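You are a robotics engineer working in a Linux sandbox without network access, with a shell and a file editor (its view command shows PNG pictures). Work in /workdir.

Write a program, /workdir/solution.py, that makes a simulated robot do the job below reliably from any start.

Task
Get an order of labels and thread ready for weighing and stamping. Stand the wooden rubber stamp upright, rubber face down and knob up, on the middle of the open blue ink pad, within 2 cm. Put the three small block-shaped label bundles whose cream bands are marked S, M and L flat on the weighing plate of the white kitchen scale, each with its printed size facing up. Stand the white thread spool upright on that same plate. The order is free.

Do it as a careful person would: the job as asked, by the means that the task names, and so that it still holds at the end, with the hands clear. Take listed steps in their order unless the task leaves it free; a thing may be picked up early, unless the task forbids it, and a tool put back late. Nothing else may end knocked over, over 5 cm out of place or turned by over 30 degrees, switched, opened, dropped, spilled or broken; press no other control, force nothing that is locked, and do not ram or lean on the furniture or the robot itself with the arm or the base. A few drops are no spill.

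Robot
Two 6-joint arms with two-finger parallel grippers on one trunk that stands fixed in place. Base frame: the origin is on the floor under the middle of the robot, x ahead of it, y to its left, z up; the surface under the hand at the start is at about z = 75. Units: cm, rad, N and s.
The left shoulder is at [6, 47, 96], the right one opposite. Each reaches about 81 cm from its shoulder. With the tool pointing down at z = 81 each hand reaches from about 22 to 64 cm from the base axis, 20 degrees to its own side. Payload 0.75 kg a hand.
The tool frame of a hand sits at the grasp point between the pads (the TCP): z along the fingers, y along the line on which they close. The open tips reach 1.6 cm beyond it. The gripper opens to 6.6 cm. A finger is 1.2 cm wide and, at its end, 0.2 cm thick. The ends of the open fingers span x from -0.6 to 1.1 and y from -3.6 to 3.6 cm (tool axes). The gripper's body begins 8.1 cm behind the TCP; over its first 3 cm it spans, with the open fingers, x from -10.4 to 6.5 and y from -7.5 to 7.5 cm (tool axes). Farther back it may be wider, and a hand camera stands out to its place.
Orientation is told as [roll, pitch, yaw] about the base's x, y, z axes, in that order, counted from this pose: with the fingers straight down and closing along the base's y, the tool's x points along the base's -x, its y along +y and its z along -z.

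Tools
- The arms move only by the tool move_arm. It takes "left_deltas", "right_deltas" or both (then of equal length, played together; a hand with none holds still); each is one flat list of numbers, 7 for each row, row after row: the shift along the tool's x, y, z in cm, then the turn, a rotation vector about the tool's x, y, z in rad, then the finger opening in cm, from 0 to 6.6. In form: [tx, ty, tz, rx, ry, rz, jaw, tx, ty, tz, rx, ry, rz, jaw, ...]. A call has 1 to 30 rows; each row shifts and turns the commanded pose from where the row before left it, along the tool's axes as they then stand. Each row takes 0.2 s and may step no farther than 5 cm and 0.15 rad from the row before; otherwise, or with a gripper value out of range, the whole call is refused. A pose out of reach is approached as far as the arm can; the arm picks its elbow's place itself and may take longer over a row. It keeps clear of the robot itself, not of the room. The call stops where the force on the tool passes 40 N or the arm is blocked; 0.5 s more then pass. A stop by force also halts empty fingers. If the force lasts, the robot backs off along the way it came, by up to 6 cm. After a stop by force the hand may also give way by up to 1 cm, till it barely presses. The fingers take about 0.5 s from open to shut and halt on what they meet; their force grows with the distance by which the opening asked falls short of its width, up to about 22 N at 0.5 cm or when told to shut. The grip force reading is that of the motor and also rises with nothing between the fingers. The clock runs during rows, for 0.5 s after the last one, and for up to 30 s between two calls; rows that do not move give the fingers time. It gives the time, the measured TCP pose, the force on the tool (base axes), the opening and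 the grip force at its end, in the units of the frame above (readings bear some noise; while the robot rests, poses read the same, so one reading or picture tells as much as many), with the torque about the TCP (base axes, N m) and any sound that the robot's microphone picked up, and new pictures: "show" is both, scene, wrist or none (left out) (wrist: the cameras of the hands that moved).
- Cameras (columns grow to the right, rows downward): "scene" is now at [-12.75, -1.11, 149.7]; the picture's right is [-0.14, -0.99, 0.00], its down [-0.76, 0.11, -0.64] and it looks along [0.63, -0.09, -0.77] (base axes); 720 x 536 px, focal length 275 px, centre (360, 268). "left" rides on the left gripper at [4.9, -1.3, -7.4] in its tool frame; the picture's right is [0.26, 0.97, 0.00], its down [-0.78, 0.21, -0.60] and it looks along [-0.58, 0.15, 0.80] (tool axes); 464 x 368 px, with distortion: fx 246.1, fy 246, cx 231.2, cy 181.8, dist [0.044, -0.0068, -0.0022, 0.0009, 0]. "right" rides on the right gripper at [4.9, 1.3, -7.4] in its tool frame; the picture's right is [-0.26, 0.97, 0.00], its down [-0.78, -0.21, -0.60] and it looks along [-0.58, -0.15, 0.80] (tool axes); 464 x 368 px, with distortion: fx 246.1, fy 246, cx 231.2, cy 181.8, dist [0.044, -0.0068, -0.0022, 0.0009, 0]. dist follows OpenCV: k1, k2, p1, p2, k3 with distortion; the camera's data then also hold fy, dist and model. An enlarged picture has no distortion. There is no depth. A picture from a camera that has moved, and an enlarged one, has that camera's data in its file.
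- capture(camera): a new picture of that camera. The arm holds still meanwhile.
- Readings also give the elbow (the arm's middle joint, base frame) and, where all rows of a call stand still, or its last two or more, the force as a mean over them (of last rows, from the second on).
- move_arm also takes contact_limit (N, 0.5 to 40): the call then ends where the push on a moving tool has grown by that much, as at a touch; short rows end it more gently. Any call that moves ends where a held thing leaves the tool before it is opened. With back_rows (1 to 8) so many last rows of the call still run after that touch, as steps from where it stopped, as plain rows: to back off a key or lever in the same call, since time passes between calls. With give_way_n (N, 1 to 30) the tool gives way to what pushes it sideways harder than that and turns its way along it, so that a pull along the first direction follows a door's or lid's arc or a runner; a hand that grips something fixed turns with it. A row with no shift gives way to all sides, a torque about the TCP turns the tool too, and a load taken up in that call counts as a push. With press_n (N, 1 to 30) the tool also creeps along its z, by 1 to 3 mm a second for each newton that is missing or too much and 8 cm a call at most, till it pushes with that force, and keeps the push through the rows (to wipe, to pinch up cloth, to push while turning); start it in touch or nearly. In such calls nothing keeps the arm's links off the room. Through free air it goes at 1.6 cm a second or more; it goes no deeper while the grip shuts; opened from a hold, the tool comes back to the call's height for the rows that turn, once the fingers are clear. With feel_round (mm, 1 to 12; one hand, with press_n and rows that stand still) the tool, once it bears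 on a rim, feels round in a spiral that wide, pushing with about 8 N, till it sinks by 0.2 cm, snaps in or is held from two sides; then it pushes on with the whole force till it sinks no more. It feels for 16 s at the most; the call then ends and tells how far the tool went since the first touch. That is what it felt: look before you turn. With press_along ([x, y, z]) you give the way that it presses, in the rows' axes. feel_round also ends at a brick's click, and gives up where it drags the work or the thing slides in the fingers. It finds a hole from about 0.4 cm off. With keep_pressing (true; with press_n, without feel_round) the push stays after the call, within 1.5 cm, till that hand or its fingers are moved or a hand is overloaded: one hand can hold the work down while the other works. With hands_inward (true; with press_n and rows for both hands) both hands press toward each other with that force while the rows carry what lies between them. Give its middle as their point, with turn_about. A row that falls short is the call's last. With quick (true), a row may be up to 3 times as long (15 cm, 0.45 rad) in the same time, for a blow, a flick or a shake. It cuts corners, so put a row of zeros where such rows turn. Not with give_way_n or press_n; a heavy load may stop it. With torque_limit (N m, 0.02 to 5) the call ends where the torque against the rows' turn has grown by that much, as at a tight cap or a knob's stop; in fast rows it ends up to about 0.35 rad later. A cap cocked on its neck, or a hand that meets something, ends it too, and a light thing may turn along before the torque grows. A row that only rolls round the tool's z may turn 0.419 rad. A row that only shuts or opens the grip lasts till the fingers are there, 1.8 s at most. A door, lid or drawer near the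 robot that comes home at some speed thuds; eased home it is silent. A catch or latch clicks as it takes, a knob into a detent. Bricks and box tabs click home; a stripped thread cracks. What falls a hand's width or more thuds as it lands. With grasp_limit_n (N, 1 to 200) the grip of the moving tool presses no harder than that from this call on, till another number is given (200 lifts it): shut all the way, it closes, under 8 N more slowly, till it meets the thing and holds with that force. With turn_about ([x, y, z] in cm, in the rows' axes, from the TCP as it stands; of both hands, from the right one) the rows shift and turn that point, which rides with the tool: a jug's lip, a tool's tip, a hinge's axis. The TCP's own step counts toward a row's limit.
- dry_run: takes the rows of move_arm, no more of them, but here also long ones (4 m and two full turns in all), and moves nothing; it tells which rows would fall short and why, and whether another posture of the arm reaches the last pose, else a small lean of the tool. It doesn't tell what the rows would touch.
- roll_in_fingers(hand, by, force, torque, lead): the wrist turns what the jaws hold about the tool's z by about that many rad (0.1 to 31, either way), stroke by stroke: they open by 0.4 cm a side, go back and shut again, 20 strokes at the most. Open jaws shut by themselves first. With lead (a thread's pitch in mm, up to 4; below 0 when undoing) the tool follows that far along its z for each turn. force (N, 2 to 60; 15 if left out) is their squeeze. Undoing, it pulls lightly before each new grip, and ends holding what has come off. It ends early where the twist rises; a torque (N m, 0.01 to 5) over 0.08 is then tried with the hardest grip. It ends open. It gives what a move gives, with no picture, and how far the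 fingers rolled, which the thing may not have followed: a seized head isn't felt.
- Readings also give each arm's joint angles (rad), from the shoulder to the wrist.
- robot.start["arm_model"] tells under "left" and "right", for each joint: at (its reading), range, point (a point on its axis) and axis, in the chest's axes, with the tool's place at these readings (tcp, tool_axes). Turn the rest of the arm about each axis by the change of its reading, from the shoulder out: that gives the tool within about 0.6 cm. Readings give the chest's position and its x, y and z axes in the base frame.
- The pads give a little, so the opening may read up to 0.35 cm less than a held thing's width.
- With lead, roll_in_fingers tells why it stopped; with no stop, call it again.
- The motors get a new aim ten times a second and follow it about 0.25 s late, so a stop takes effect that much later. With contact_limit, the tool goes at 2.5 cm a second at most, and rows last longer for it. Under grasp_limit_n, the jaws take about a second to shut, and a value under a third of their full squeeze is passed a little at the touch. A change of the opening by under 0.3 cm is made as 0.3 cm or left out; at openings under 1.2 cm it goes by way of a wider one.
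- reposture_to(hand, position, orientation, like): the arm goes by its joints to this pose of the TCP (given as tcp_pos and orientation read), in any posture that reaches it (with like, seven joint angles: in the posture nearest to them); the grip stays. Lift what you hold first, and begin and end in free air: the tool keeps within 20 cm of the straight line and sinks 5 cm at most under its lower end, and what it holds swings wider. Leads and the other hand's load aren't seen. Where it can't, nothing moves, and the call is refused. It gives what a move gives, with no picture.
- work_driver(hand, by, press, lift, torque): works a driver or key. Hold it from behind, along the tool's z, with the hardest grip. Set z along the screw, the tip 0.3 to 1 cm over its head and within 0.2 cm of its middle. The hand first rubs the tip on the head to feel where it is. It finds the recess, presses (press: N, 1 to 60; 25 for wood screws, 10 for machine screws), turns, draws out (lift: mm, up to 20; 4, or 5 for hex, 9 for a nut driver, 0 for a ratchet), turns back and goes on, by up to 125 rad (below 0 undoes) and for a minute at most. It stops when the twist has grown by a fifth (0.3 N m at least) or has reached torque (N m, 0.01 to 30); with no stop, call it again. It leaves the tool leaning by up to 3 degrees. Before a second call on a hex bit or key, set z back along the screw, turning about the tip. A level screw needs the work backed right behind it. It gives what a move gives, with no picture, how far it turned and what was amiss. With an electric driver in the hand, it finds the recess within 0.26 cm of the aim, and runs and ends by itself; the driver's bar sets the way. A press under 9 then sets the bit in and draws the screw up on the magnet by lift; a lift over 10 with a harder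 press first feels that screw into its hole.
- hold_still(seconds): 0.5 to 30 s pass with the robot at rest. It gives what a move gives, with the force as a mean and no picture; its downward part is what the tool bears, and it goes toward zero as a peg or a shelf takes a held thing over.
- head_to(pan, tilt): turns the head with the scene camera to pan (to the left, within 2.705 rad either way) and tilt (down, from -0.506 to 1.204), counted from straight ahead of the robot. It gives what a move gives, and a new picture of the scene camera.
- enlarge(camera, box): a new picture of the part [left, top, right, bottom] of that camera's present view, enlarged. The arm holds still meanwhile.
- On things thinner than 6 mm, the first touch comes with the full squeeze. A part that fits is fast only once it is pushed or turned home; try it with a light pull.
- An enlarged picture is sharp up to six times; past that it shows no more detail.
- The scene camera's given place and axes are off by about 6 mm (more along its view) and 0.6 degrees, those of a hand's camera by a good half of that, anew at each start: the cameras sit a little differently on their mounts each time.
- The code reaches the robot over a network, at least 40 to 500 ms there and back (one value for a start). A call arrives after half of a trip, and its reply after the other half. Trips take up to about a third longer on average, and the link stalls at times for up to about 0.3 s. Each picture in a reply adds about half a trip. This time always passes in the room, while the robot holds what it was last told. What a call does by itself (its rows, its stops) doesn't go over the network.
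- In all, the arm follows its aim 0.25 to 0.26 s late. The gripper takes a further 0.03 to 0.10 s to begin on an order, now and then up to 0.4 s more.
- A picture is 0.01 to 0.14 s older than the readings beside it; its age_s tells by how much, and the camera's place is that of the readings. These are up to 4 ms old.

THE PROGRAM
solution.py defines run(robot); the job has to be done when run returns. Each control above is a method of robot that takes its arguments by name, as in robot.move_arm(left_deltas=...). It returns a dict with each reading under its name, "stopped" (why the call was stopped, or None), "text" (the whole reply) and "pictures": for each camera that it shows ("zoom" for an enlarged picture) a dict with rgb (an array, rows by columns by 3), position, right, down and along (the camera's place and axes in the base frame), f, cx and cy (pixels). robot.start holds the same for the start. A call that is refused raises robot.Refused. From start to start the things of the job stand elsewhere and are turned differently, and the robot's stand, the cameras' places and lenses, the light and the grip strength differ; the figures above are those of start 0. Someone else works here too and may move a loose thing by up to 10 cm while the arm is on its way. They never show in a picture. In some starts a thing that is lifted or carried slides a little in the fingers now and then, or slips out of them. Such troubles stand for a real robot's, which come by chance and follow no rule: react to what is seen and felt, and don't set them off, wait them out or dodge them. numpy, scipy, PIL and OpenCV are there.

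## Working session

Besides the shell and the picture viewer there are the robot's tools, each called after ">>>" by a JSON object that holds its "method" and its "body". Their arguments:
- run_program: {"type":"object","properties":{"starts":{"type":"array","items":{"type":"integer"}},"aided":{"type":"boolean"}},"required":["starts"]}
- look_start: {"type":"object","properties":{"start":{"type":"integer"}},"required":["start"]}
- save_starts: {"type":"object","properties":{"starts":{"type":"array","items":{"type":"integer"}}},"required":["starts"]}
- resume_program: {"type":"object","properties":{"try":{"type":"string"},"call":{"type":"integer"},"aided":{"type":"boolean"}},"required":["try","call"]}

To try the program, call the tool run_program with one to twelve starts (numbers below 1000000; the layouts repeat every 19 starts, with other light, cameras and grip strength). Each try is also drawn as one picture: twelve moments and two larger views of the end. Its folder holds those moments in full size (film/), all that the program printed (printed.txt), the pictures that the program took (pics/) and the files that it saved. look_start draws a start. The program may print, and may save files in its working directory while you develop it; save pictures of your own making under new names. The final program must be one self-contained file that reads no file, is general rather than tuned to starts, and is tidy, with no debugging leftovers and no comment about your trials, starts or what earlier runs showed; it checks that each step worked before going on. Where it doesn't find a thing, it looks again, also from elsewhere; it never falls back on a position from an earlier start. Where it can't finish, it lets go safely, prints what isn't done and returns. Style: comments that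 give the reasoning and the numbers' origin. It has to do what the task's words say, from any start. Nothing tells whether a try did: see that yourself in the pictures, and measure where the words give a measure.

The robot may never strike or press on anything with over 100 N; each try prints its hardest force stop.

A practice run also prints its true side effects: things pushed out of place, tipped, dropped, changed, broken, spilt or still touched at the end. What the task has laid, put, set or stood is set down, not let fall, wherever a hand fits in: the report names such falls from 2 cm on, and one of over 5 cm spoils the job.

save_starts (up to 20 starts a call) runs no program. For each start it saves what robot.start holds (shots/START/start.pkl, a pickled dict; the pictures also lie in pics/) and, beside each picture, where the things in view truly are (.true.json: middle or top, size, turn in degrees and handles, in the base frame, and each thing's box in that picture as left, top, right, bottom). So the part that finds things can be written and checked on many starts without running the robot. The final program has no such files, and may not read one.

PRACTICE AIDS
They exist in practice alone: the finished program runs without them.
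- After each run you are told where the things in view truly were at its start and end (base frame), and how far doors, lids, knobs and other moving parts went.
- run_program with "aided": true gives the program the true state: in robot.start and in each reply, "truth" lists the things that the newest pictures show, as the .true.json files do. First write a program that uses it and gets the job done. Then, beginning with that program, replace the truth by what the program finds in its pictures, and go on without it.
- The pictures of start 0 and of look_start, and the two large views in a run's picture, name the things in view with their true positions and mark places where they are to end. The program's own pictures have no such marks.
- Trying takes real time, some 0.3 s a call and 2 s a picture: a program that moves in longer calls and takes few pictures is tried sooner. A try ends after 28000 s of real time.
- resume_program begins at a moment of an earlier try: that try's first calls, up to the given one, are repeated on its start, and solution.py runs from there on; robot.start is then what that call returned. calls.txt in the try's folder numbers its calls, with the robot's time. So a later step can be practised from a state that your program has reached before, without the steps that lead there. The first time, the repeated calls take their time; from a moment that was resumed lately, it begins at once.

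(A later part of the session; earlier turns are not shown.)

```bash
cd /workdir && cat work/src/30_view.py work/src/40_arm.py
```

```text
# ---------------------------------------------------------------- fitting shapes to pictures

def edge_tensor(rgb):
    """Per pixel, the colour gradient's products xx, xy, yy.

    The root of the brightness makes edges in the dark count like those in the light.
    """
    image = cv2.GaussianBlur(np.sqrt(rgb.astype(np.float32) / 255), (0, 0), 0.8)
    gx = cv2.Sobel(image, cv2.CV_32F, 1, 0, scale=1 / 8)
    gy = cv2.Sobel(image, cv2.CV_32F, 0, 1, scale=1 / 8)
    return np.dstack([(gx * gx).mean(2), (gx * gy).mean(2), (gy * gy).mean(2)])


def edge_strength(tensor, nx, ny):
    """How much steeper the picture is along the normal (nx, ny) than across it."""
    along = tensor[..., 0] * nx * nx + 2 * tensor[..., 1] * nx * ny + tensor[..., 2] * ny * ny
    across = tensor[..., 0] + tensor[..., 2] - along
    return np.maximum(np.sqrt(np.abs(along)) - 2 * np.sqrt(np.abs(across)), 0)


def saturated(strength):
    """0 to 1, so that faint and glaring edges count alike; 0.008 is twice the cameras' grain."""
    return strength ** 2 / (strength ** 2 + 0.008 ** 2)


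def sample(image, pixels):
    grid = pixels.astype(np.float32).reshape(-1, pixels.shape[-2], 2)
    values = cv2.remap(image, grid[..., 0], grid[..., 1], cv2.INTER_LINEAR)
    return values.reshape(pixels.shape[:-1] + image.shape[2:])


class View:
    """A picture without distortion, and where it was taken from."""

    def __init__(self, picture):
        self.rgb = np.ascontiguousarray(picture["rgb"], np.uint8)
        self.f = float(picture["f"])
        self.centre = np.array([picture["cx"], picture["cy"]]) - 0.5
        self.clear = np.ones(self.rgb.shape[:2], np.uint8)       # 1 where nothing is known to hide things
        if "dist" in picture:
            lens = np.array([[self.f, 0, self.centre[0]], [0, self.f, self.centre[1]], [0, 0, 1]])
            self.rgb, self.clear = (cv2.undistort(image, lens, np.array(picture["dist"], float))
                                    for image in (self.rgb, self.clear))
        self.clear = cv2.erode(self.clear, np.ones((7, 7)), borderValue=0)
        axes = np.array([picture["right"], picture["down"], picture["along"]]).T
        self.pose = pose_at(picture["position"], Rotation.from_matrix(axes).as_matrix())
        self.tensor = edge_tensor(self.rgb)

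    @property
    def eye(self):
        return self.pose[:3, 3]

    def local(self, points):
        return (np.asarray(points) - self.eye) @ self.pose[:3, :3]

    def project(self, points):
        local = self.local(points)
        return local[..., :2] / np.maximum(local[..., 2:], 0.1) * self.f + self.centre

    def at_height(self, pixel, z):
        ray = self.pose[:3, :3] @ np.r_[(np.asarray(pixel) - self.centre) / self.f, 1]
        return self.eye + ray * (z - self.eye[2]) / min(ray[2], -1e-3)

    def pixels_per_cm(self, point):
        return self.f / max(self.local(point)[2], 1.0)

    def frames(self, point):
        return self.local(point)[2] > 5 and (np.abs(self.project(point) - self.centre) < self.rgb.shape[1::-1]
                                             * np.array(0.55)).all()

    def shows(self, points):
        return sample(self.clear, self.project(np.atleast_2d(points))) > 0

    def hide(self, points, grow=2):
        """Mark the convex outline of these points as blocked."""
        hull = cv2.convexHull(np.clip(self.project(points), -5000, 5000).astype(np.int32))
        cv2.fillConvexPoly(self.clear, hull, 0)
        cv2.polylines(self.clear, [hull], True, 0, 2 * grow)

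    def paint_fits(self, shape, pose):
        def colour(points):
            points = apply(pose, points)
            seen = self.shows(points)
            return np.median(sample(self.rgb, self.project(points))[seen if seen.any() else ~seen], axis=0)
        return shape.paint(colour)

    def is_plain(self, place, radius):
        """Whether a round patch of the table is all of one colour, so that nothing lies there."""
        points = place + np.vstack([r * compass(24) for r in np.arange(0.5, radius, 0.5)])
        colours = np.sqrt(sample(self.rgb, self.project(points)) / 255)
        return self.shows(points).all() and np.abs(colours - np.median(colours, axis=0)).max() < 0.2

    def outline(self, parts):
        """The edges of (shape, pose) parts that are in view: points, pixels, pixel normals."""
        points, ways = map(np.vstack, zip(*(shape.edges(pose, self.eye) for shape, pose in parts)))
        pixels = self.project(points)
        along = unit(self.project(points + 0.05 * ways) - pixels)
        return points, pixels, np.c_[-along[:, 1], along[:, 0]]

    def match(self, parts, reach):
        """Seek each edge point up to reach pixels along its normal.

        Returns the points in view, their normals, offsets to the edge and its clearness.
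        """
        points, pixels, normals = self.outline(parts)
        seen = sample(self.clear, pixels) > 0 if len(points) else np.zeros(0, bool)
        points, pixels, normals = points[seen], pixels[seen], normals[seen]
        if not len(points):
            return points, normals, np.zeros(0), np.zeros(0)
        steps = np.arange(-reach - 1, reach + 2)
        probes = pixels[:, None] + normals[:, None] * steps[:, None]
        strength = edge_strength(sample(self.tensor, probes), normals[:, :1], normals[:, 1:])
        before, here, after = strength[:, :-2], strength[:, 1:-1], strength[:, 2:]
        peaks = here * (here >= before) * (here > after) * sample(self.clear, probes[:, 1:-1])
        merit = (saturated(peaks) + 4 * peaks) * np.exp(-0.7 * (steps[1:-1] / reach) ** 2)
        best = np.arange(len(points)), merit.argmax(1)
        bend = np.minimum(before[best] + after[best] - 2 * here[best], -1e-6)
        offsets = steps[1:-1][best[1]] + np.clip((before[best] - after[best]) / (2 * bend), -0.5, 0.5)
        return points, normals, offsets, saturated(peaks[best])

    def refine(self, parts, pivot, freedom, reaches=(6, 4, 3, 2, 2)):
        """The rigid motion that lays the parts' edges on the picture's (Gauss-Newton).

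        freedom: how far the parts may plausibly be off in x, y, z and about x, y, z at pivot.
        """
        state = np.zeros(6)
        stiffness = np.diag(1 / np.maximum(freedom, 1e-4) ** 2)
        motion = np.eye(4)
        for reach in reaches:
            points, normals, offsets, clearness = self.match([(s, motion @ p) for s, p in parts], reach)
            if len(points) < 8:
                break
            local = self.local(points)
            slant = -(normals * local[:, :2]).sum(1) / local[:, 2]
            pull = (np.c_[normals, slant] * self.f / local[:, 2:]) @ self.pose[:3, :3].T
            rows = np.c_[pull, np.cross(points - pivot - state[:3], pull)]
            step = np.zeros(6)
            for _ in range(3):
                # Neighbouring points share their errors, so each counts as 2 pixels off.
                weights = clearness / (1 + ((offsets - rows @ step) / (0.35 * reach)) ** 2) ** 2 / 4
                step = np.linalg.solve(rows.T * weights @ rows + stiffness,
                                       rows.T * weights @ offsets - stiffness @ state)
            state += step
            motion = pose_at(pivot + state[:3], turn(state[3:])) @ pose_at(-np.asarray(pivot))
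        return motion

    def agreement(self, shape, pose):
        """The share of the shape's edges, of those in view, that the picture has too."""
        _, _, offsets, clearness = self.match([(shape, pose)], 2)
        in_all = len(shape.edges(pose, self.eye)[0])
        return float((clearness * np.exp(-(offsets / 2) ** 2)).sum() / max(len(offsets), 0.5 * in_all, 1))

    def candidates(self, shape, poses, window, keep):
        """Slide each pose up to window cm over the picture; return the keep best results.

        The picture is shrunk till the shape's radius is 24 pixels: there 10 degrees of
        turn move its corners by no more than the 2 pixels to which edges are widened.
        """
        middle = poses[0][:3, 3]
        shrink = min(24 / (shape.radius * self.pixels_per_cm(middle)), 1.0)
        play = max(2, round(window * self.pixels_per_cm(middle) * shrink))
        half = play + 48
        corner = self.project(middle) - half / shrink
        warp = np.c_[np.eye(2), -corner] * shrink
        smooth = cv2.GaussianBlur(self.rgb, (0, 0), 0.4 / shrink)
        tensor = edge_tensor(cv2.warpAffine(smooth, warp, (2 * half, 2 * half), borderMode=cv2.BORDER_REPLICATE))
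        blocked = cv2.warpAffine(self.clear, warp, (2 * half, 2 * half)) == 0
        maps = []
        for a in np.arange(12) * math.pi / 12:
            response = saturated(edge_strength(tensor, math.cos(a), math.sin(a)) / 1.5)
            response[blocked] = 0.25                                  # neither for nor against
            maps.append(cv2.GaussianBlur(cv2.dilate(response, np.ones((2, 2))), (0, 0), 0.9))
        found = []
        for pose in poses:
            _, pixels, normals = self.outline([(shape, pose)])
            cells = np.clip(np.rint((pixels - corner) * shrink + 0.5).astype(int), play, 2 * half - play - 1)
            bins = np.rint(np.arctan2(normals[:, 1], normals[:, 0]) * 12 / math.pi).astype(int) % 12
            total = sum(maps[b][v - play:v + play + 1, u - play:u + play + 1]
                        for (u, v), b in zip(cells[::2], bins[::2])) / len(cells[::2])
            for _ in range(2):
                _, merit, _, (u, v) = cv2.minMaxLoc(total)
                place = self.at_height(self.project(pose[:3, 3]) + (np.array([u, v]) - play) / shrink, pose[2, 3])
                found.append((merit, pose_at(place, pose[:3, :3])))
                cv2.circle(total, (u, v), 12, 0, -1)
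        return [pose for _, pose in sorted(found, key=lambda item: -item[0])[:keep]]

    def fit(self, shape, pose, freedom):
        """The best pose near this one; it may be off by a twelfth of the shape's radius."""
        first = max(6, round(shape.radius * self.pixels_per_cm(pose[:3, 3]) / 12))
        return self.refine([(shape, pose)], pose[:3, 3], freedom, (first, first * 2 // 3, 4, 3, 2, 2)) @ pose

    def locate(self, shape, pose, window, freedom):
        """(agreement, pose) of the best fit within window cm and 20 degrees; of equals, the nearest."""
        poses = [turned(pose, yaw * DEG * Z) for yaw in ((0,) if shape.is_round(pose) else (0, -7, 7, -14, 14))]
        fits = [self.fit(shape, start, freedom) for start in [pose, *self.candidates(shape, poses, window, 4)]]
        return max(((self.agreement(shape, fit), fit) for fit in fits),
                   key=lambda item: item[0] - 0.03 * distance(item[1], pose))


# ---------------------------------------------------------------- cameras and arms

DOWN = np.diag([-1.0, 1.0, -1.0])          # the tool's axes at orientation [0, 0, 0]
UPPER_ARM, FOREARM, WRIST = 30.6, 30.0, 20.0       # lengths, from robot.start["arm_model"]
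TIP = 1.6                                  # the fingertips lie this far beyond the TCP
PAD_X = 0.36                               # and their middle this far along the tool's x
WIDEST = 6.6
GAZE = unit(np.array([-0.58, 0, 0.8]))     # a hand camera looks this way, through the TCP
SQUEEZE = 16.0                             # N: far more than these light things need, yet harmless


def finger_points(gap, side, length):
    """The corners of one tapering finger, every cm up from its tip (tool frame)."""
    return np.array([[x, side * (gap / 2 + y), TIP - h] for h in range(length + 1)
                     for x in (-0.15 - 0.2 * h, 0.85 + 0.36 * h) for y in (0, 0.25 + 0.36 * h)])


def hand_points(gap):
    """The fingers, the camera and the underside of the gripper's body (robot's description)."""
    return np.vstack([finger_points(gap, -1, 7), finger_points(gap, 1, 7), grid((4, 5.8), (-2.2, 0, 2.2), (-6.4,)),
                      grid(np.linspace(-10.4, 6.5, 9), np.linspace(-7.5, 7.5, 8), (-8.1,))])


def finger_outline(gap):
    """The edges of the fingers that stand against the background in the hand's camera."""
    shape = Shape([4, 4, 4])
    for side in (-1, 1):
        for line in ([[-0.12, 0, 0], [-0.93, 0, -4.5]], [[0.83, 0.2, 0], [1.44, 1.0, -2.5]],
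                     [[-0.12, 0, 0], [0.83, 0, 0]]):
            shape.add_line((np.array(line) + [0, gap / 2, TIP]) * [1, side, 1])
    return shape


def enlarged(robot, camera, whole, points):
    """The picture of the part of the whole view that holds these points; sharp up to six times."""
    size = np.array(whole.rgb.shape[1::-1], float)
    pixels = whole.project(points)
    half = size / 2 * np.clip((np.ptp(pixels, axis=0) / size).max(), 1 / 6, 1)
    middle = np.clip((pixels.min(0) + pixels.max(0)) / 2, half, size - half)
    box = [int(round(edge)) for edge in (*(middle - half), *(middle + half))]
    return robot.enlarge(camera=camera, box=box)["pictures"]["zoom"]


class Head:
    def __init__(self, robot):
        self.robot = robot
        self.whole = View(robot.head_to(pan=0.0, tilt=0.95)["pictures"]["scene"])     # at the table's middle

    def close_up(self, points):
        return View(enlarged(self.robot, "scene", self.whole, points))


class Arm:
    """One arm.  Its pose is the hand's true one, in the frame in which the head sees the table.

    The joints' friction lets the hand stop up to 2 cm short of a command.  So each
    move is sent as the step from where the hand is to where it should be: this never
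    overshoots, and repeating it takes up what is left.
    """

    def __init__(self, robot, name):
        self.robot, self.name = robot, name
        self.shoulder = np.add(robot.start["chest position"], robot.start["arm_model"][name]["point"][1])
        # Corrections of the readings, found with the hand's camera.
        self.offset, self.tilt, self.mount = np.zeros(3), np.eye(3), np.zeros(3)
        self.calibrated = False
        self.jaw = WIDEST
        self.hold = None                   # the held thing's pose in the tool frame
        self.whole = None
        self.read(robot.start)

    def read(self, reply):
        axes = Rotation.from_euler("xyz", reply[self.name + "_orientation"]).as_matrix() @ DOWN
        self.reading = pose_at(reply[self.name + "_tcp_pos"], axes)
        self.gap, self.elbow = reply[self.name + "_finger_gap"], np.array(reply[self.name + "_elbow"])

    @property
    def pose(self):
        return pose_at(self.reading[:3, 3] + self.offset, self.tilt @ self.reading[:3, :3])

    @property
    def rest(self):
        """Beside the table's working area, where the arm hides none of it from the head."""
        return pose_at(self.shoulder + [22, 0, 4], DOWN)

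    def hide_in(self, view):
        """Mark what the arm may hide: the fingers, the gripper's body, and links 8 cm thick."""
        cube = grid(*[(-4, 4)] * 3)
        joints = [self.shoulder, self.elbow, backed(self.pose, WRIST)[:3, 3], backed(self.pose, 12)[:3, 3]]
        for a, b in zip(joints, joints[1:]):
            view.hide(np.vstack([a + cube, b + cube]))
        for points in (np.vstack([finger_points(self.gap, side, 9) for side in (-1, 1)]),
                       grid((-2.5, 3.5), (-7.5, 7.5), (-8.1, -12)), grid((-10.4, 6.5), (-2.5, 2.5), (-7, -13))):
            view.hide(apply(self.pose, points))

    def holds(self, width):
        """The pads give, so the gap reads about 0.3 cm under the width."""
        return abs(self.gap + 0.3 - width) < 0.4

    def bearing(self, place):
        return math.atan2(place[1] - self.shoulder[1], place[0] - self.shoulder[0])

    def strain(self, poses):
        """Per pose: 0 for an easy posture, more toward the arm's limits, infinite beyond them."""
        axes = self.tilt.T @ poses[:, :3, :3]
        wrist = poses[:, :3, 3] - self.offset - WRIST * axes[..., 2] - self.shoulder
        span = np.linalg.norm(wrist, axis=1)
        outward = unit(wrist * [1, 1, 0])
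        slope = (np.arcsin(wrist[:, 2] / span)
                 - np.arccos(np.clip((FOREARM ** 2 + span ** 2 - UPPER_ARM ** 2) / (2 * FOREARM * span), -1, 1)))
        forearm = outward * np.cos(slope)[:, None] + np.outer(np.sin(slope), Z)
        across = np.cross(Z, outward)
        along = np.einsum("ki,kij->kj", forearm, axes)
        pitch = np.arccos(np.clip(along[:, 2], -1, 1))
        forearm_roll = np.arctan2((across * axes[..., 2]).sum(1), (np.cross(across, forearm) * axes[..., 2]).sum(1))
        hand_roll = np.arctan2(along[:, 1], -along[:, 0])
        # Near full stretch (60.6) friction reads as a force that stops the arm.  The wrist
        # bends by 2.2 rad at most, and near 0 the forearm would have to whip round.
        possible = ((20 < span) & (span < 57) & (0.3 < pitch) & (pitch < 2.08)
                    & (np.abs(forearm_roll) < 1.5) & (np.abs(hand_roll) < 2.6))
        effort = ((np.maximum(span - 49, 0) / 4) ** 2 + (np.maximum(0.7 - pitch, 0) / 0.2) ** 2
                  + (forearm_roll / 0.9) ** 2 + (hand_roll / 1.8) ** 4)
        return np.where(possible, effort, np.inf)

    def between(self, start, end, count):
        """count + 1 poses along the straight line.

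        The turn is spread evenly as seen from the shoulder, so that the wrist does not
        take the way round through its stop.
        """
        first, last = (turn(-self.bearing(pose[:3, 3]) * Z) @ pose[:3, :3] for pose in (start, end))
        vector = turn_vector(first.T @ last)
        return np.array([pose_at(place, turn(self.bearing(place) * Z) @ first @ turn(vector * share))
                         for place, share in zip(np.linspace(start[:3, 3], end[:3, 3], count + 1),
                                                 np.linspace(0, 1, count + 1))])

    def send(self, rows, **options):
        reply = self.robot.move_arm(**{self.name + "_deltas": [float(v) for v in np.ravel(rows)]}, **options)
        self.read(reply)
        if reply["stopped"]:
            raise Trouble(f"the {self.name} arm stopped: {reply['stopped']}")
        return reply

    def go(self, pose, pace=4.0):
        """One straight move, at pace cm a row (0.2 s) and 0.12 rad a row at most."""
        target = pose_at(pose[:3, 3] - self.offset, self.tilt.T @ pose[:3, :3])
        count = max(1, math.ceil(np.linalg.norm(target[:3, 3] - self.reading[:3, 3]) / pace))
        while True:
            poses = self.between(self.reading, target, count)
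            if angle_between(poses[:-1], poses[1:]).max() < min(0.12, 0.07 * pace):
                break
            count += 1
        steps = [inverse(a) @ b for a, b in zip(poses, poses[1:])]
        rows = [[*step[:3, 3], *turn_vector(step[:3, :3]), self.jaw] for step in steps]
        for first in range(0, count, 30):
            self.send(rows[first:first + 30])

    def settle(self, pose, pace=1.5, within=0.25):
        """Go to the pose and make up for the lag."""
        for _ in range(7):
            self.go(pose, pace)
            error = np.linalg.norm(self.pose[:3, 3] - pose[:3, 3])
            if error < within and angle_between(self.pose, pose) < 2.5 * DEG:
                return
        if error > within + 0.4 or angle_between(self.pose, pose) > 5 * DEG:
            raise Trouble(f"the {self.name} arm does not get where it should")

    def set_jaw(self, opening):
        self.jaw = opening
        self.send([[0, 0, 0, 0, 0, 0, opening]] * 2, grasp_limit_n=SQUEEZE)

    def corrected(self, picture):
        """The view of a picture of this hand's camera, from where it truly is, less the fingers."""
        view = View(picture)
        view.pose = self.pose @ pose_at(self.mount) @ inverse(self.reading) @ view.pose
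        for side in (-1, 1):
            view.hide(apply(self.pose, finger_points(self.gap, side, 7)), grow=4)
        return view

    def snapshot(self):
        """A row at rest gives a picture with the readings that belong to it."""
        return self.send([0, 0, 0, 0, 0, 0, self.jaw], show="wrist")["pictures"][self.name]

    def look(self):
        self.whole = self.corrected(self.snapshot())
        return self.whole

    def close_up(self, points):
        return self.corrected(enlarged(self.robot, self.name, self.whole, points))

    def calibrate_mount(self, picture):
        """The camera sits up to 1 cm off its given place; the fingers in its picture tell how."""
        view, fingers = View(picture), finger_outline(self.gap)
        fits = [view.refine([(fingers, pose)], pose[:3, 3], [0.5, 0.5, 0.5, 0, 0, 0], (12, 8, 5, 3, 2, 2)) @ pose
                for pose in (self.reading @ pose_at(shift) for shift in grid(*[(-0.5, 0, 0.5)] * 3))]
        best = max(fits, key=lambda pose: view.agreement(fingers, pose))
        if view.agreement(fingers, best) < 0.5:
            raise Trouble(f"the {self.name} camera does not make out the fingers")
        self.mount = -(inverse(self.reading) @ best)[:3, 3]

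    def correct(self, motion):
        """Things appeared moved by motion: so the hand truly is moved the other way."""
        true = inverse(motion) @ self.pose
        self.offset, self.tilt = true[:3, 3] - self.reading[:3, 3], true[:3, :3] @ self.reading[:3, :3].T
```

```bash
cd /workdir && cat work/src/50_find.py work/src/60_plan.py
```

```text
# ---------------------------------------------------------------- finding the things

AREA = np.array([[18.0, -54.0], [66.0, 52.0]])     # the part of the table that the hands reach
ON_FLOOR = [1, 1, 0, 0, 0, 0.2]                    # a fit's freedom when the thing lies on a known surface
SURE = 0.5                                         # true fits agree by 0.6 to 0.9, false ones seldom by 0.5

# Middle lines of the printed letters on the band, in cm.
LETTERS = {"S": [(0.28, 0.62), (0.2, 0.79), (-0.03, 0.84), (-0.27, 0.78), (-0.33, 0.58), (-0.18, 0.42), (0.13, 0.28),
                 (0.29, 0.1), (0.22, -0.11), (-0.03, -0.17), (-0.28, -0.1), (-0.37, 0.1)],
           "M": [(-0.41, -0.17), (-0.41, 0.85), (0, -0.1), (0.41, 0.85), (0.41, -0.17)],
           "L": [(-0.23, 0.85), (-0.23, -0.14), (0.33, -0.14)]}


def letter_pattern(stroke):
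    """The band's middle, 1.9 x 1.9 cm at 20 pixels a cm.  Its blank sides rule out XL and the like."""
    def pixels(points):
        return np.rint((np.array(points) + 0.95) * 80).astype(np.int32)
    image = np.full((152, 152), 255, np.uint8)
    cv2.polylines(image, [pixels(stroke)], False, 0, 16)
    cv2.rectangle(image, *map(tuple, pixels([(-0.66, -0.8), (0.66, -0.45)]).tolist()), 170, -1)    # "50 pcs"
    return cv2.GaussianBlur(cv2.resize(image, (38, 38), interpolation=cv2.INTER_AREA), (0, 0), 1.2)


PATTERNS = {letter: letter_pattern(stroke) for letter, stroke in LETTERS.items()}


def read_band(view, pose):
    """(letter, pose with z on the printed side); the letter is None if no print is seen."""
    if pose[:3, 2] @ (view.eye - pose[:3, 3]) < 0:
        pose = pose @ pose_at(axes=turn(math.pi * X))
    steps = (np.arange(44) - 21.5) / 20
    face = grid(steps, steps, (BUNDLE.size[2] / 2,)).reshape(44, 44, 3).swapaxes(0, 1)
    grey = cv2.cvtColor(sample(view.rgb, view.project(apply(pose, face.reshape(-1, 3))).reshape(44, 44, 2)),
                        cv2.COLOR_RGB2GRAY)
    grey = cv2.GaussianBlur(grey, (0, 0), 0.8)
    likeness = {letter: max(cv2.matchTemplate(np.ascontiguousarray(image), pattern, cv2.TM_CCOEFF_NORMED).max()
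                            for image in (grey, grey[::-1, ::-1]))
                for letter, pattern in PATTERNS.items()}
    second, best = sorted(likeness, key=likeness.get)[-2:]
    if likeness[best] > max(0.62, likeness[second] + 0.08):
        return best, pose
    return None, pose @ pose_at(axes=turn(math.pi * X))


class Thing:
    def __init__(self, name, shape, letter=None):
        self.name, self.shape, self.letter = name, shape, letter
        self.pose = None           # as last seen, or as a hand left it
        self.seen = False          # a close look has shown it at that pose
        self.set_down = None       # where a hand set it down
        self.failed = []           # grasps that came to nothing

    @property
    def floor(self):
        return apply(self.pose, self.shape.hull)[:, 2].min()

    @property
    def top(self):
        return apply(self.pose, self.shape.hull)[:, 2].max()

    @property
    def upright(self):
        return (abs(self.pose[2, 2]) if self.shape is SPOOL else self.pose[2, 2]) > 0.97

    def is_still_in(self, view):
        pose = view.fit(self.shape, self.pose, ON_FLOOR)
        return (view.agreement(self.shape, pose) > 0.8 * SURE and distance(pose, self.pose) < 0.5
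                and angle_between(pose, self.pose) < 8 * DEG and view.paint_fits(self.shape, pose))

    def covers(self, place):
        return (np.abs(apply(inverse(self.pose), place)) < self.shape.size / 2).all()


class Table:
    """What is known of the things on the table."""

    def __init__(self):
        self.scale, self.pad = Thing("the scale", SCALE), Thing("the ink pad", PAD)
        self.stamp, self.spool = Thing("the stamp", STAMP), Thing("the spool", SPOOL)
        self.bundles = [Thing("bundle " + letter, BUNDLE, letter) for letter in LETTERS]
        self.things = [self.scale, self.pad, self.stamp, self.spool, *self.bundles]
        self.unread = []           # poses of bundles that show no letter

    def seated(self, view, shape, pose):
        """The pose, slid along the line of sight onto the scale, the pad or the table."""
        pixel, height = view.project(pose[:3, 3]), shape.resting((0, 0), 0, pose[:3, :3])[2, 3]
        for support in (self.scale, self.pad):
            if support.seen and shape.grips:
                place = view.at_height(pixel, support.top + height)
                if support.covers([*place[:2], support.pose[2, 3]]):
                    return pose_at(place, pose[:3, :3])
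        return pose_at(view.at_height(pixel, TABLE + height), pose[:3, :3])

    def fits(self, view, shape, place, window, keep):
        """(agreement, pose) of the shape, lying any way within window cm of place."""
        found = []
        floor = place[2] - shape.size[2] / 2
        for pose in view.candidates(shape, shape.poses(place, floor, shape.rests, 10), window, keep):
            if view.paint_fits(shape, pose):
                pose = view.fit(shape, self.seated(view, shape, pose), ON_FLOOR)
                found.append((view.agreement(shape, pose), pose))
        return found

    def is_taken(self, pose):
        return any(thing.seen and thing.covers(pose[:3, 3]) for thing in self.things)

    def inspect(self, camera, shape, place, window):
        """Take a close look at this place; if it shows a missing thing of this shape, note it."""
        view = camera.close_up(place + (shape.radius + window) * compass(8))
        found = [fit for fit in self.fits(view, shape, place, window, 12) if not self.is_taken(fit[1])]
        agreement, pose = max(found, key=lambda fit: fit[0], default=(0, None))
        if agreement < SURE:
            return
        letter = None
        if shape is BUNDLE:
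            letter, pose = read_band(view, pose)
            self.unread = [other for other in self.unread if distance(other, pose) > 2]
            if letter is None:
                self.unread.append(pose)
        for thing in self.things:
            if thing.shape is shape and thing.letter == letter and not thing.seen:
                thing.pose, thing.seen = pose, True

    def check(self, camera, view):
        """Find the things that lie where they are expected."""
        self.unread = []
        for thing in self.things:
            thing.seen = thing.seen and thing.is_still_in(view)
        for thing in self.things:
            if not thing.seen and thing.pose is not None:
                self.inspect(camera, thing.shape, thing.pose[:3, 3], 2.5)

    def missing(self, shape=None):
        return [thing for thing in self.things if not thing.seen and shape in (None, thing.shape)]

    def search(self, camera, view):
        """Seek the missing things all over the view, in tiles within which the perspective is much the same."""
        for shape in (SCALE, PAD, STAMP, SPOOL, BUNDLE):
            if not self.missing(shape):
                continue
            half = max(3.5, 0.08 * (view.eye[2] - TABLE), 0.7 * shape.radius)
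            tiles = grid(*(np.arange(low + half, high + half, 2 * half) for low, high in AREA.T),
                         (TABLE + shape.size[2] / 2,))
            found = [fit for tile in tiles if view.frames(tile) for fit in self.fits(view, shape, tile, 1.3 * half, 4)]
            tried = []
            for agreement, pose in sorted(found, key=lambda fit: -fit[0]):
                if agreement < 0.7 * SURE or not self.missing(shape) or len(tried) == 6:
                    break
                in_area = (AREA[0] - 2 < pose[:2, 3]).all() and (pose[:2, 3] < AREA[1] + 2).all()
                if in_area and not self.is_taken(pose) and all(distance(pose, other) > 2 for other in tried):
                    tried.append(pose)
                    self.inspect(camera, shape, pose[:3, 3], 1.5)

    def adopt_unread(self):
        """A bundle that shows no letter from any side is the missing one that was nearest, print down."""
        for thing in self.missing(BUNDLE):
            if self.unread:
                self.unread.sort(key=lambda pose: 0 if thing.pose is None else -distance(pose, thing.pose))
                thing.pose, thing.seen = self.unread.pop(), True


# ---------------------------------------------------------------- planning a move

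CARRY = 1.7            # a load passes this high over things: the hand wavers by 1 cm, and a slip falls little
TIP_ROOM = 0.35        # fingertips stay this far over the surface: the error of the hand's height
HIGH = TABLE + 15      # an empty hand travels above this; the stamp on the pad is 9 high

Grasp = namedtuple("Grasp", "tool hold opening width")      # hold: the thing's pose in the tool frame
Goals = namedtuple("Goals", "poses effort floor support")   # support: the thing to set it on, or None
Plan = namedtuple("Plan", "effort arm thing grasp goal support")


class Obstacles:
    """Things as upright blocks, and the robot's own platform (up to x = 18, 8.3 over the table)."""

    def __init__(self, things):
        blocks = [([-32, 0], np.eye(2), [50, 100], TABLE + 8.3)]
        for thing in things:
            a = unit(thing.pose[:2, np.abs(thing.pose[2, :3]).argmin()])
            axes = np.array([a, [-a[1], a[0]]])
            blocks.append((thing.pose[:2, 3], axes, np.abs(axes @ thing.pose[:2, :3]) @ thing.shape.size / 2,
                           thing.top))
        self.middles, self.axes, self.halves, self.tops = map(np.array, zip(*blocks))

    def gaps(self, points):
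        """How far each point is beside and above each block."""
        local = np.einsum("...bj,bij->...bi", points[..., None, :2] - self.middles, self.axes)
        return np.linalg.norm(np.maximum(np.abs(local) - self.halves, 0), axis=-1), points[..., 2:] - self.tops

    def crowding(self, clouds, floor):
        """Per cloud of points: 0 with 1.8 cm of room or more, infinite under 0.5 (the map's error)."""
        beside, above = self.gaps(clouds)
        room = np.hypot(beside, np.maximum(above, 0))[..., self.tops > floor + 0.1].min((1, 2))
        return np.where(room > 0.5, 4 * np.maximum(1.8 - room, 0) ** 2, np.inf)

    def lift(self, clouds):
        """How much each cloud has to rise to pass over the table and whatever is within 1.2 cm or so."""
        beside, above = self.gaps(clouds)
        over_blocks = (-above - 6 * np.maximum(beside - 1.2, 0)).max((1, 2))
        return CARRY + np.maximum(over_blocks, TABLE - clouds[..., 2].min(1))


def leaning(tools):
    """A hand that leans is more awkward, and sees less."""
    return (np.arccos(np.clip(-tools[:, 2, 2], -1, 1)) / (22 * DEG)) ** 2


def grounding(tools, opening, floor):
    """Infinite where the hand would touch the surface; the body, far from the TCP, needs 1 cm."""
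    points = hand_points(opening)
    heights = tools[:, 2, :3] @ points.T + tools[:, 2, 3:] - floor
    return np.where((heights > np.where(points[:, 2] < -5, 1.0, 0.05)).all(1), 0, np.inf)


def grasp_of(thing, grip, side, lean):
    """The fingers close along the level, and lean about that line."""
    closing = thing.pose[:3, :3] @ grip.closing
    level = unit(closing * [1, 1, 0])
    along = turn(lean * level) @ -Z
    axes = np.array([np.cross(side * level, along), side * level, along]).T
    tool = pose_at(apply(thing.pose, grip.point) - axes @ [PAD_X, 0, TIP - grip.depth], axes)
    short = thing.floor + TIP_ROOM - apply(tool, finger_points(0, 1, 0))[:, 2].min()
    tool = backed(tool, max(short, 0) / math.cos(lean))
    return Grasp(tool, inverse(tool) @ turned(thing.pose, np.cross(closing, level)), grip.opening, grip.width)


def standoff(tool, thing):
    """The pose from which the fingers go down round the thing: 1.5 cm over its top."""
    lowest = apply(tool, finger_points(0, 1, 0))[:, 2].min()
    return backed(tool, (thing.top + 1.5 - lowest) / -tool[2, 2])


def overhead(tool):
    """The high pose from which the hand comes down to this one, the thing in its camera's view."""
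    pose = backed(tool, 7)
    return shifted(pose, max(HIGH - pose[2, 3], 0) * Z)


def grasps(arm, thing, obstacles):
    """(effort, grasp) for the ways in which this arm can take the thing, the easiest first."""
    found = [(grip.effort, grasp_of(thing, grip, side, lean * DEG))
             for grip in thing.shape.grips if abs(thing.pose[2, :3] @ grip.closing) < 0.13
             for side in (1, -1) for lean in range(-54, 55, 6)]
    tools = np.array([grasp.tool for _, grasp in found])
    approaches = np.array([standoff(tool, thing) for tool in tools])
    efforts = ([effort for effort, _ in found] + leaning(tools) + arm.strain(tools)
               + 0.1 * arm.strain(np.array([overhead(pose) for pose in approaches])))
    for tool in thing.failed:
        efforts += 4 * (angle_between(tools, tool) < 30 * DEG)
    result = []
    for effort, (_, grasp), approach in zip(efforts, found, approaches):
        if effort < np.inf:
            clouds = apply(np.linspace(grasp.tool, approach, 4), hand_points(grasp.opening))
            effort += obstacles.crowding(clouds, thing.floor).max()
            result.append((effort + grounding(grasp.tool[None], grasp.opening, thing.floor)[0], grasp))
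    return sorted((item for item in result if item[0] < np.inf), key=lambda item: item[0])


def best_goal(arm, grasp, goals, obstacles, limit=np.inf):
    """(effort, goal pose): the easiest of the goals for a thing held like this, if under limit."""
    tools = goals.poses @ inverse(grasp.hold)
    efforts = (goals.effort + leaning(tools) + arm.strain(tools) + 0.1 * arm.strain(shifted(tools, 4 * Z))
               + (angle_between(tools, grasp.tool) / (100 * DEG)) ** 2)
    best = (limit, None)
    order = np.argsort(efforts)
    for batch in np.split(order, np.arange(20, len(order), 20)):
        if efforts[batch[0]] >= best[0]:
            break
        total = (efforts[batch] + grounding(tools[batch], grasp.opening, goals.floor)
                 + np.maximum(*(obstacles.crowding(apply(backed(tools[batch], by), hand_points(grasp.opening)),
                                                   goals.floor) for by in (0, 3))))
        if total.min() < best[0]:
            best = (total.min(), goals.poses[batch[total.argmin()]])
    return best


def route(arm, shape, grasp, start, end, obstacles):
    """The lowest way for a held thing, as the ends of level legs; None if the arm has none.

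    It rather bends round a tall thing than passes over it.
    """
    points = np.vstack([hand_points(grasp.width), apply(grasp.hold, shape.hull)])
    legs = 1 + int(max(distance(start, end) / 4, angle_between(start, end) / 0.35))
    line = arm.between(start, end, 3 * legs)
    sideways = np.cross(Z, unit(end[:3, 3] - start[:3, 3]))
    best = (np.inf, None)
    for bulge, skew in [(0, 1), *itertools.product((-9, -6, -3, 3, 6, 9), (0.6, 1, 1.7))]:
        poses = shifted(line, np.outer(bulge * np.sin(math.pi * np.linspace(0, 1, len(line)) ** skew), sideways))
        poses[:, 2, 3] += obstacles.lift(apply(poses, points))
        heights = poses[:, 2, 3].copy()
        for leg in range(legs):
            poses[3 * leg + 1:3 * leg + 4, 2, 3] = heights[3 * leg:3 * leg + 4].max()
        # Behind the start and the goal lies clutter that the map does not hold.
        overshoot = max(poses[:, 0, 3].max() - max(start[0, 3], end[0, 3]), 0)
        effort = (poses[:, 2, 3].max() + poses[:, 2, 3].mean() + 0.15 * abs(bulge) + overshoot
                  + 0.1 * arm.strain(poses).max())
        if effort < best[0]:
            best = (effort, poses[3::3])
    return best[1]


def plan_move(arms, thing, goals, obstacles):
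    """The easiest plan to bring the thing to one of the goals, or None."""
    best = None
    for arm in arms if len(goals.poses) else ():
        for effort, grasp in grasps(arm, thing, obstacles):
            more, goal = best_goal(arm, grasp, goals, obstacles, best.effort - effort if best else np.inf)
            if goal is not None and route(arm, thing.shape, grasp, grasp.tool, goal @ inverse(grasp.hold),
                                          obstacles) is not None:
                best = Plan(effort + more, arm, thing, grasp, goal, goals.support)
    return best


def viewpoint(arm, place, away):
    """A pose, above all things, from which the hand's camera sees place at about away cm beyond the TCP."""
    poses = []
    for yaw, lean in itertools.product((0, -30, 30), range(-24, 43, 6)):
        axes = turn((arm.bearing(place) + yaw * DEG) * Z) @ turn(-lean * DEG * Y) @ DOWN
        pose = pose_at(place - away * axes @ GAZE, axes)
        poses.append(shifted(pose, max(HIGH - 2 - pose[2, 3], 0) * Z))
    poses = np.array(poses)
    # Slant makes a view poor: the camera looks straightest down with the fingers leaning inward.
    efforts = arm.strain(poses) + 12 * (1 + poses[:, 2, :3] @ GAZE)
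    return poses[efforts.argmin()] if efforts.min() < np.inf else None
```

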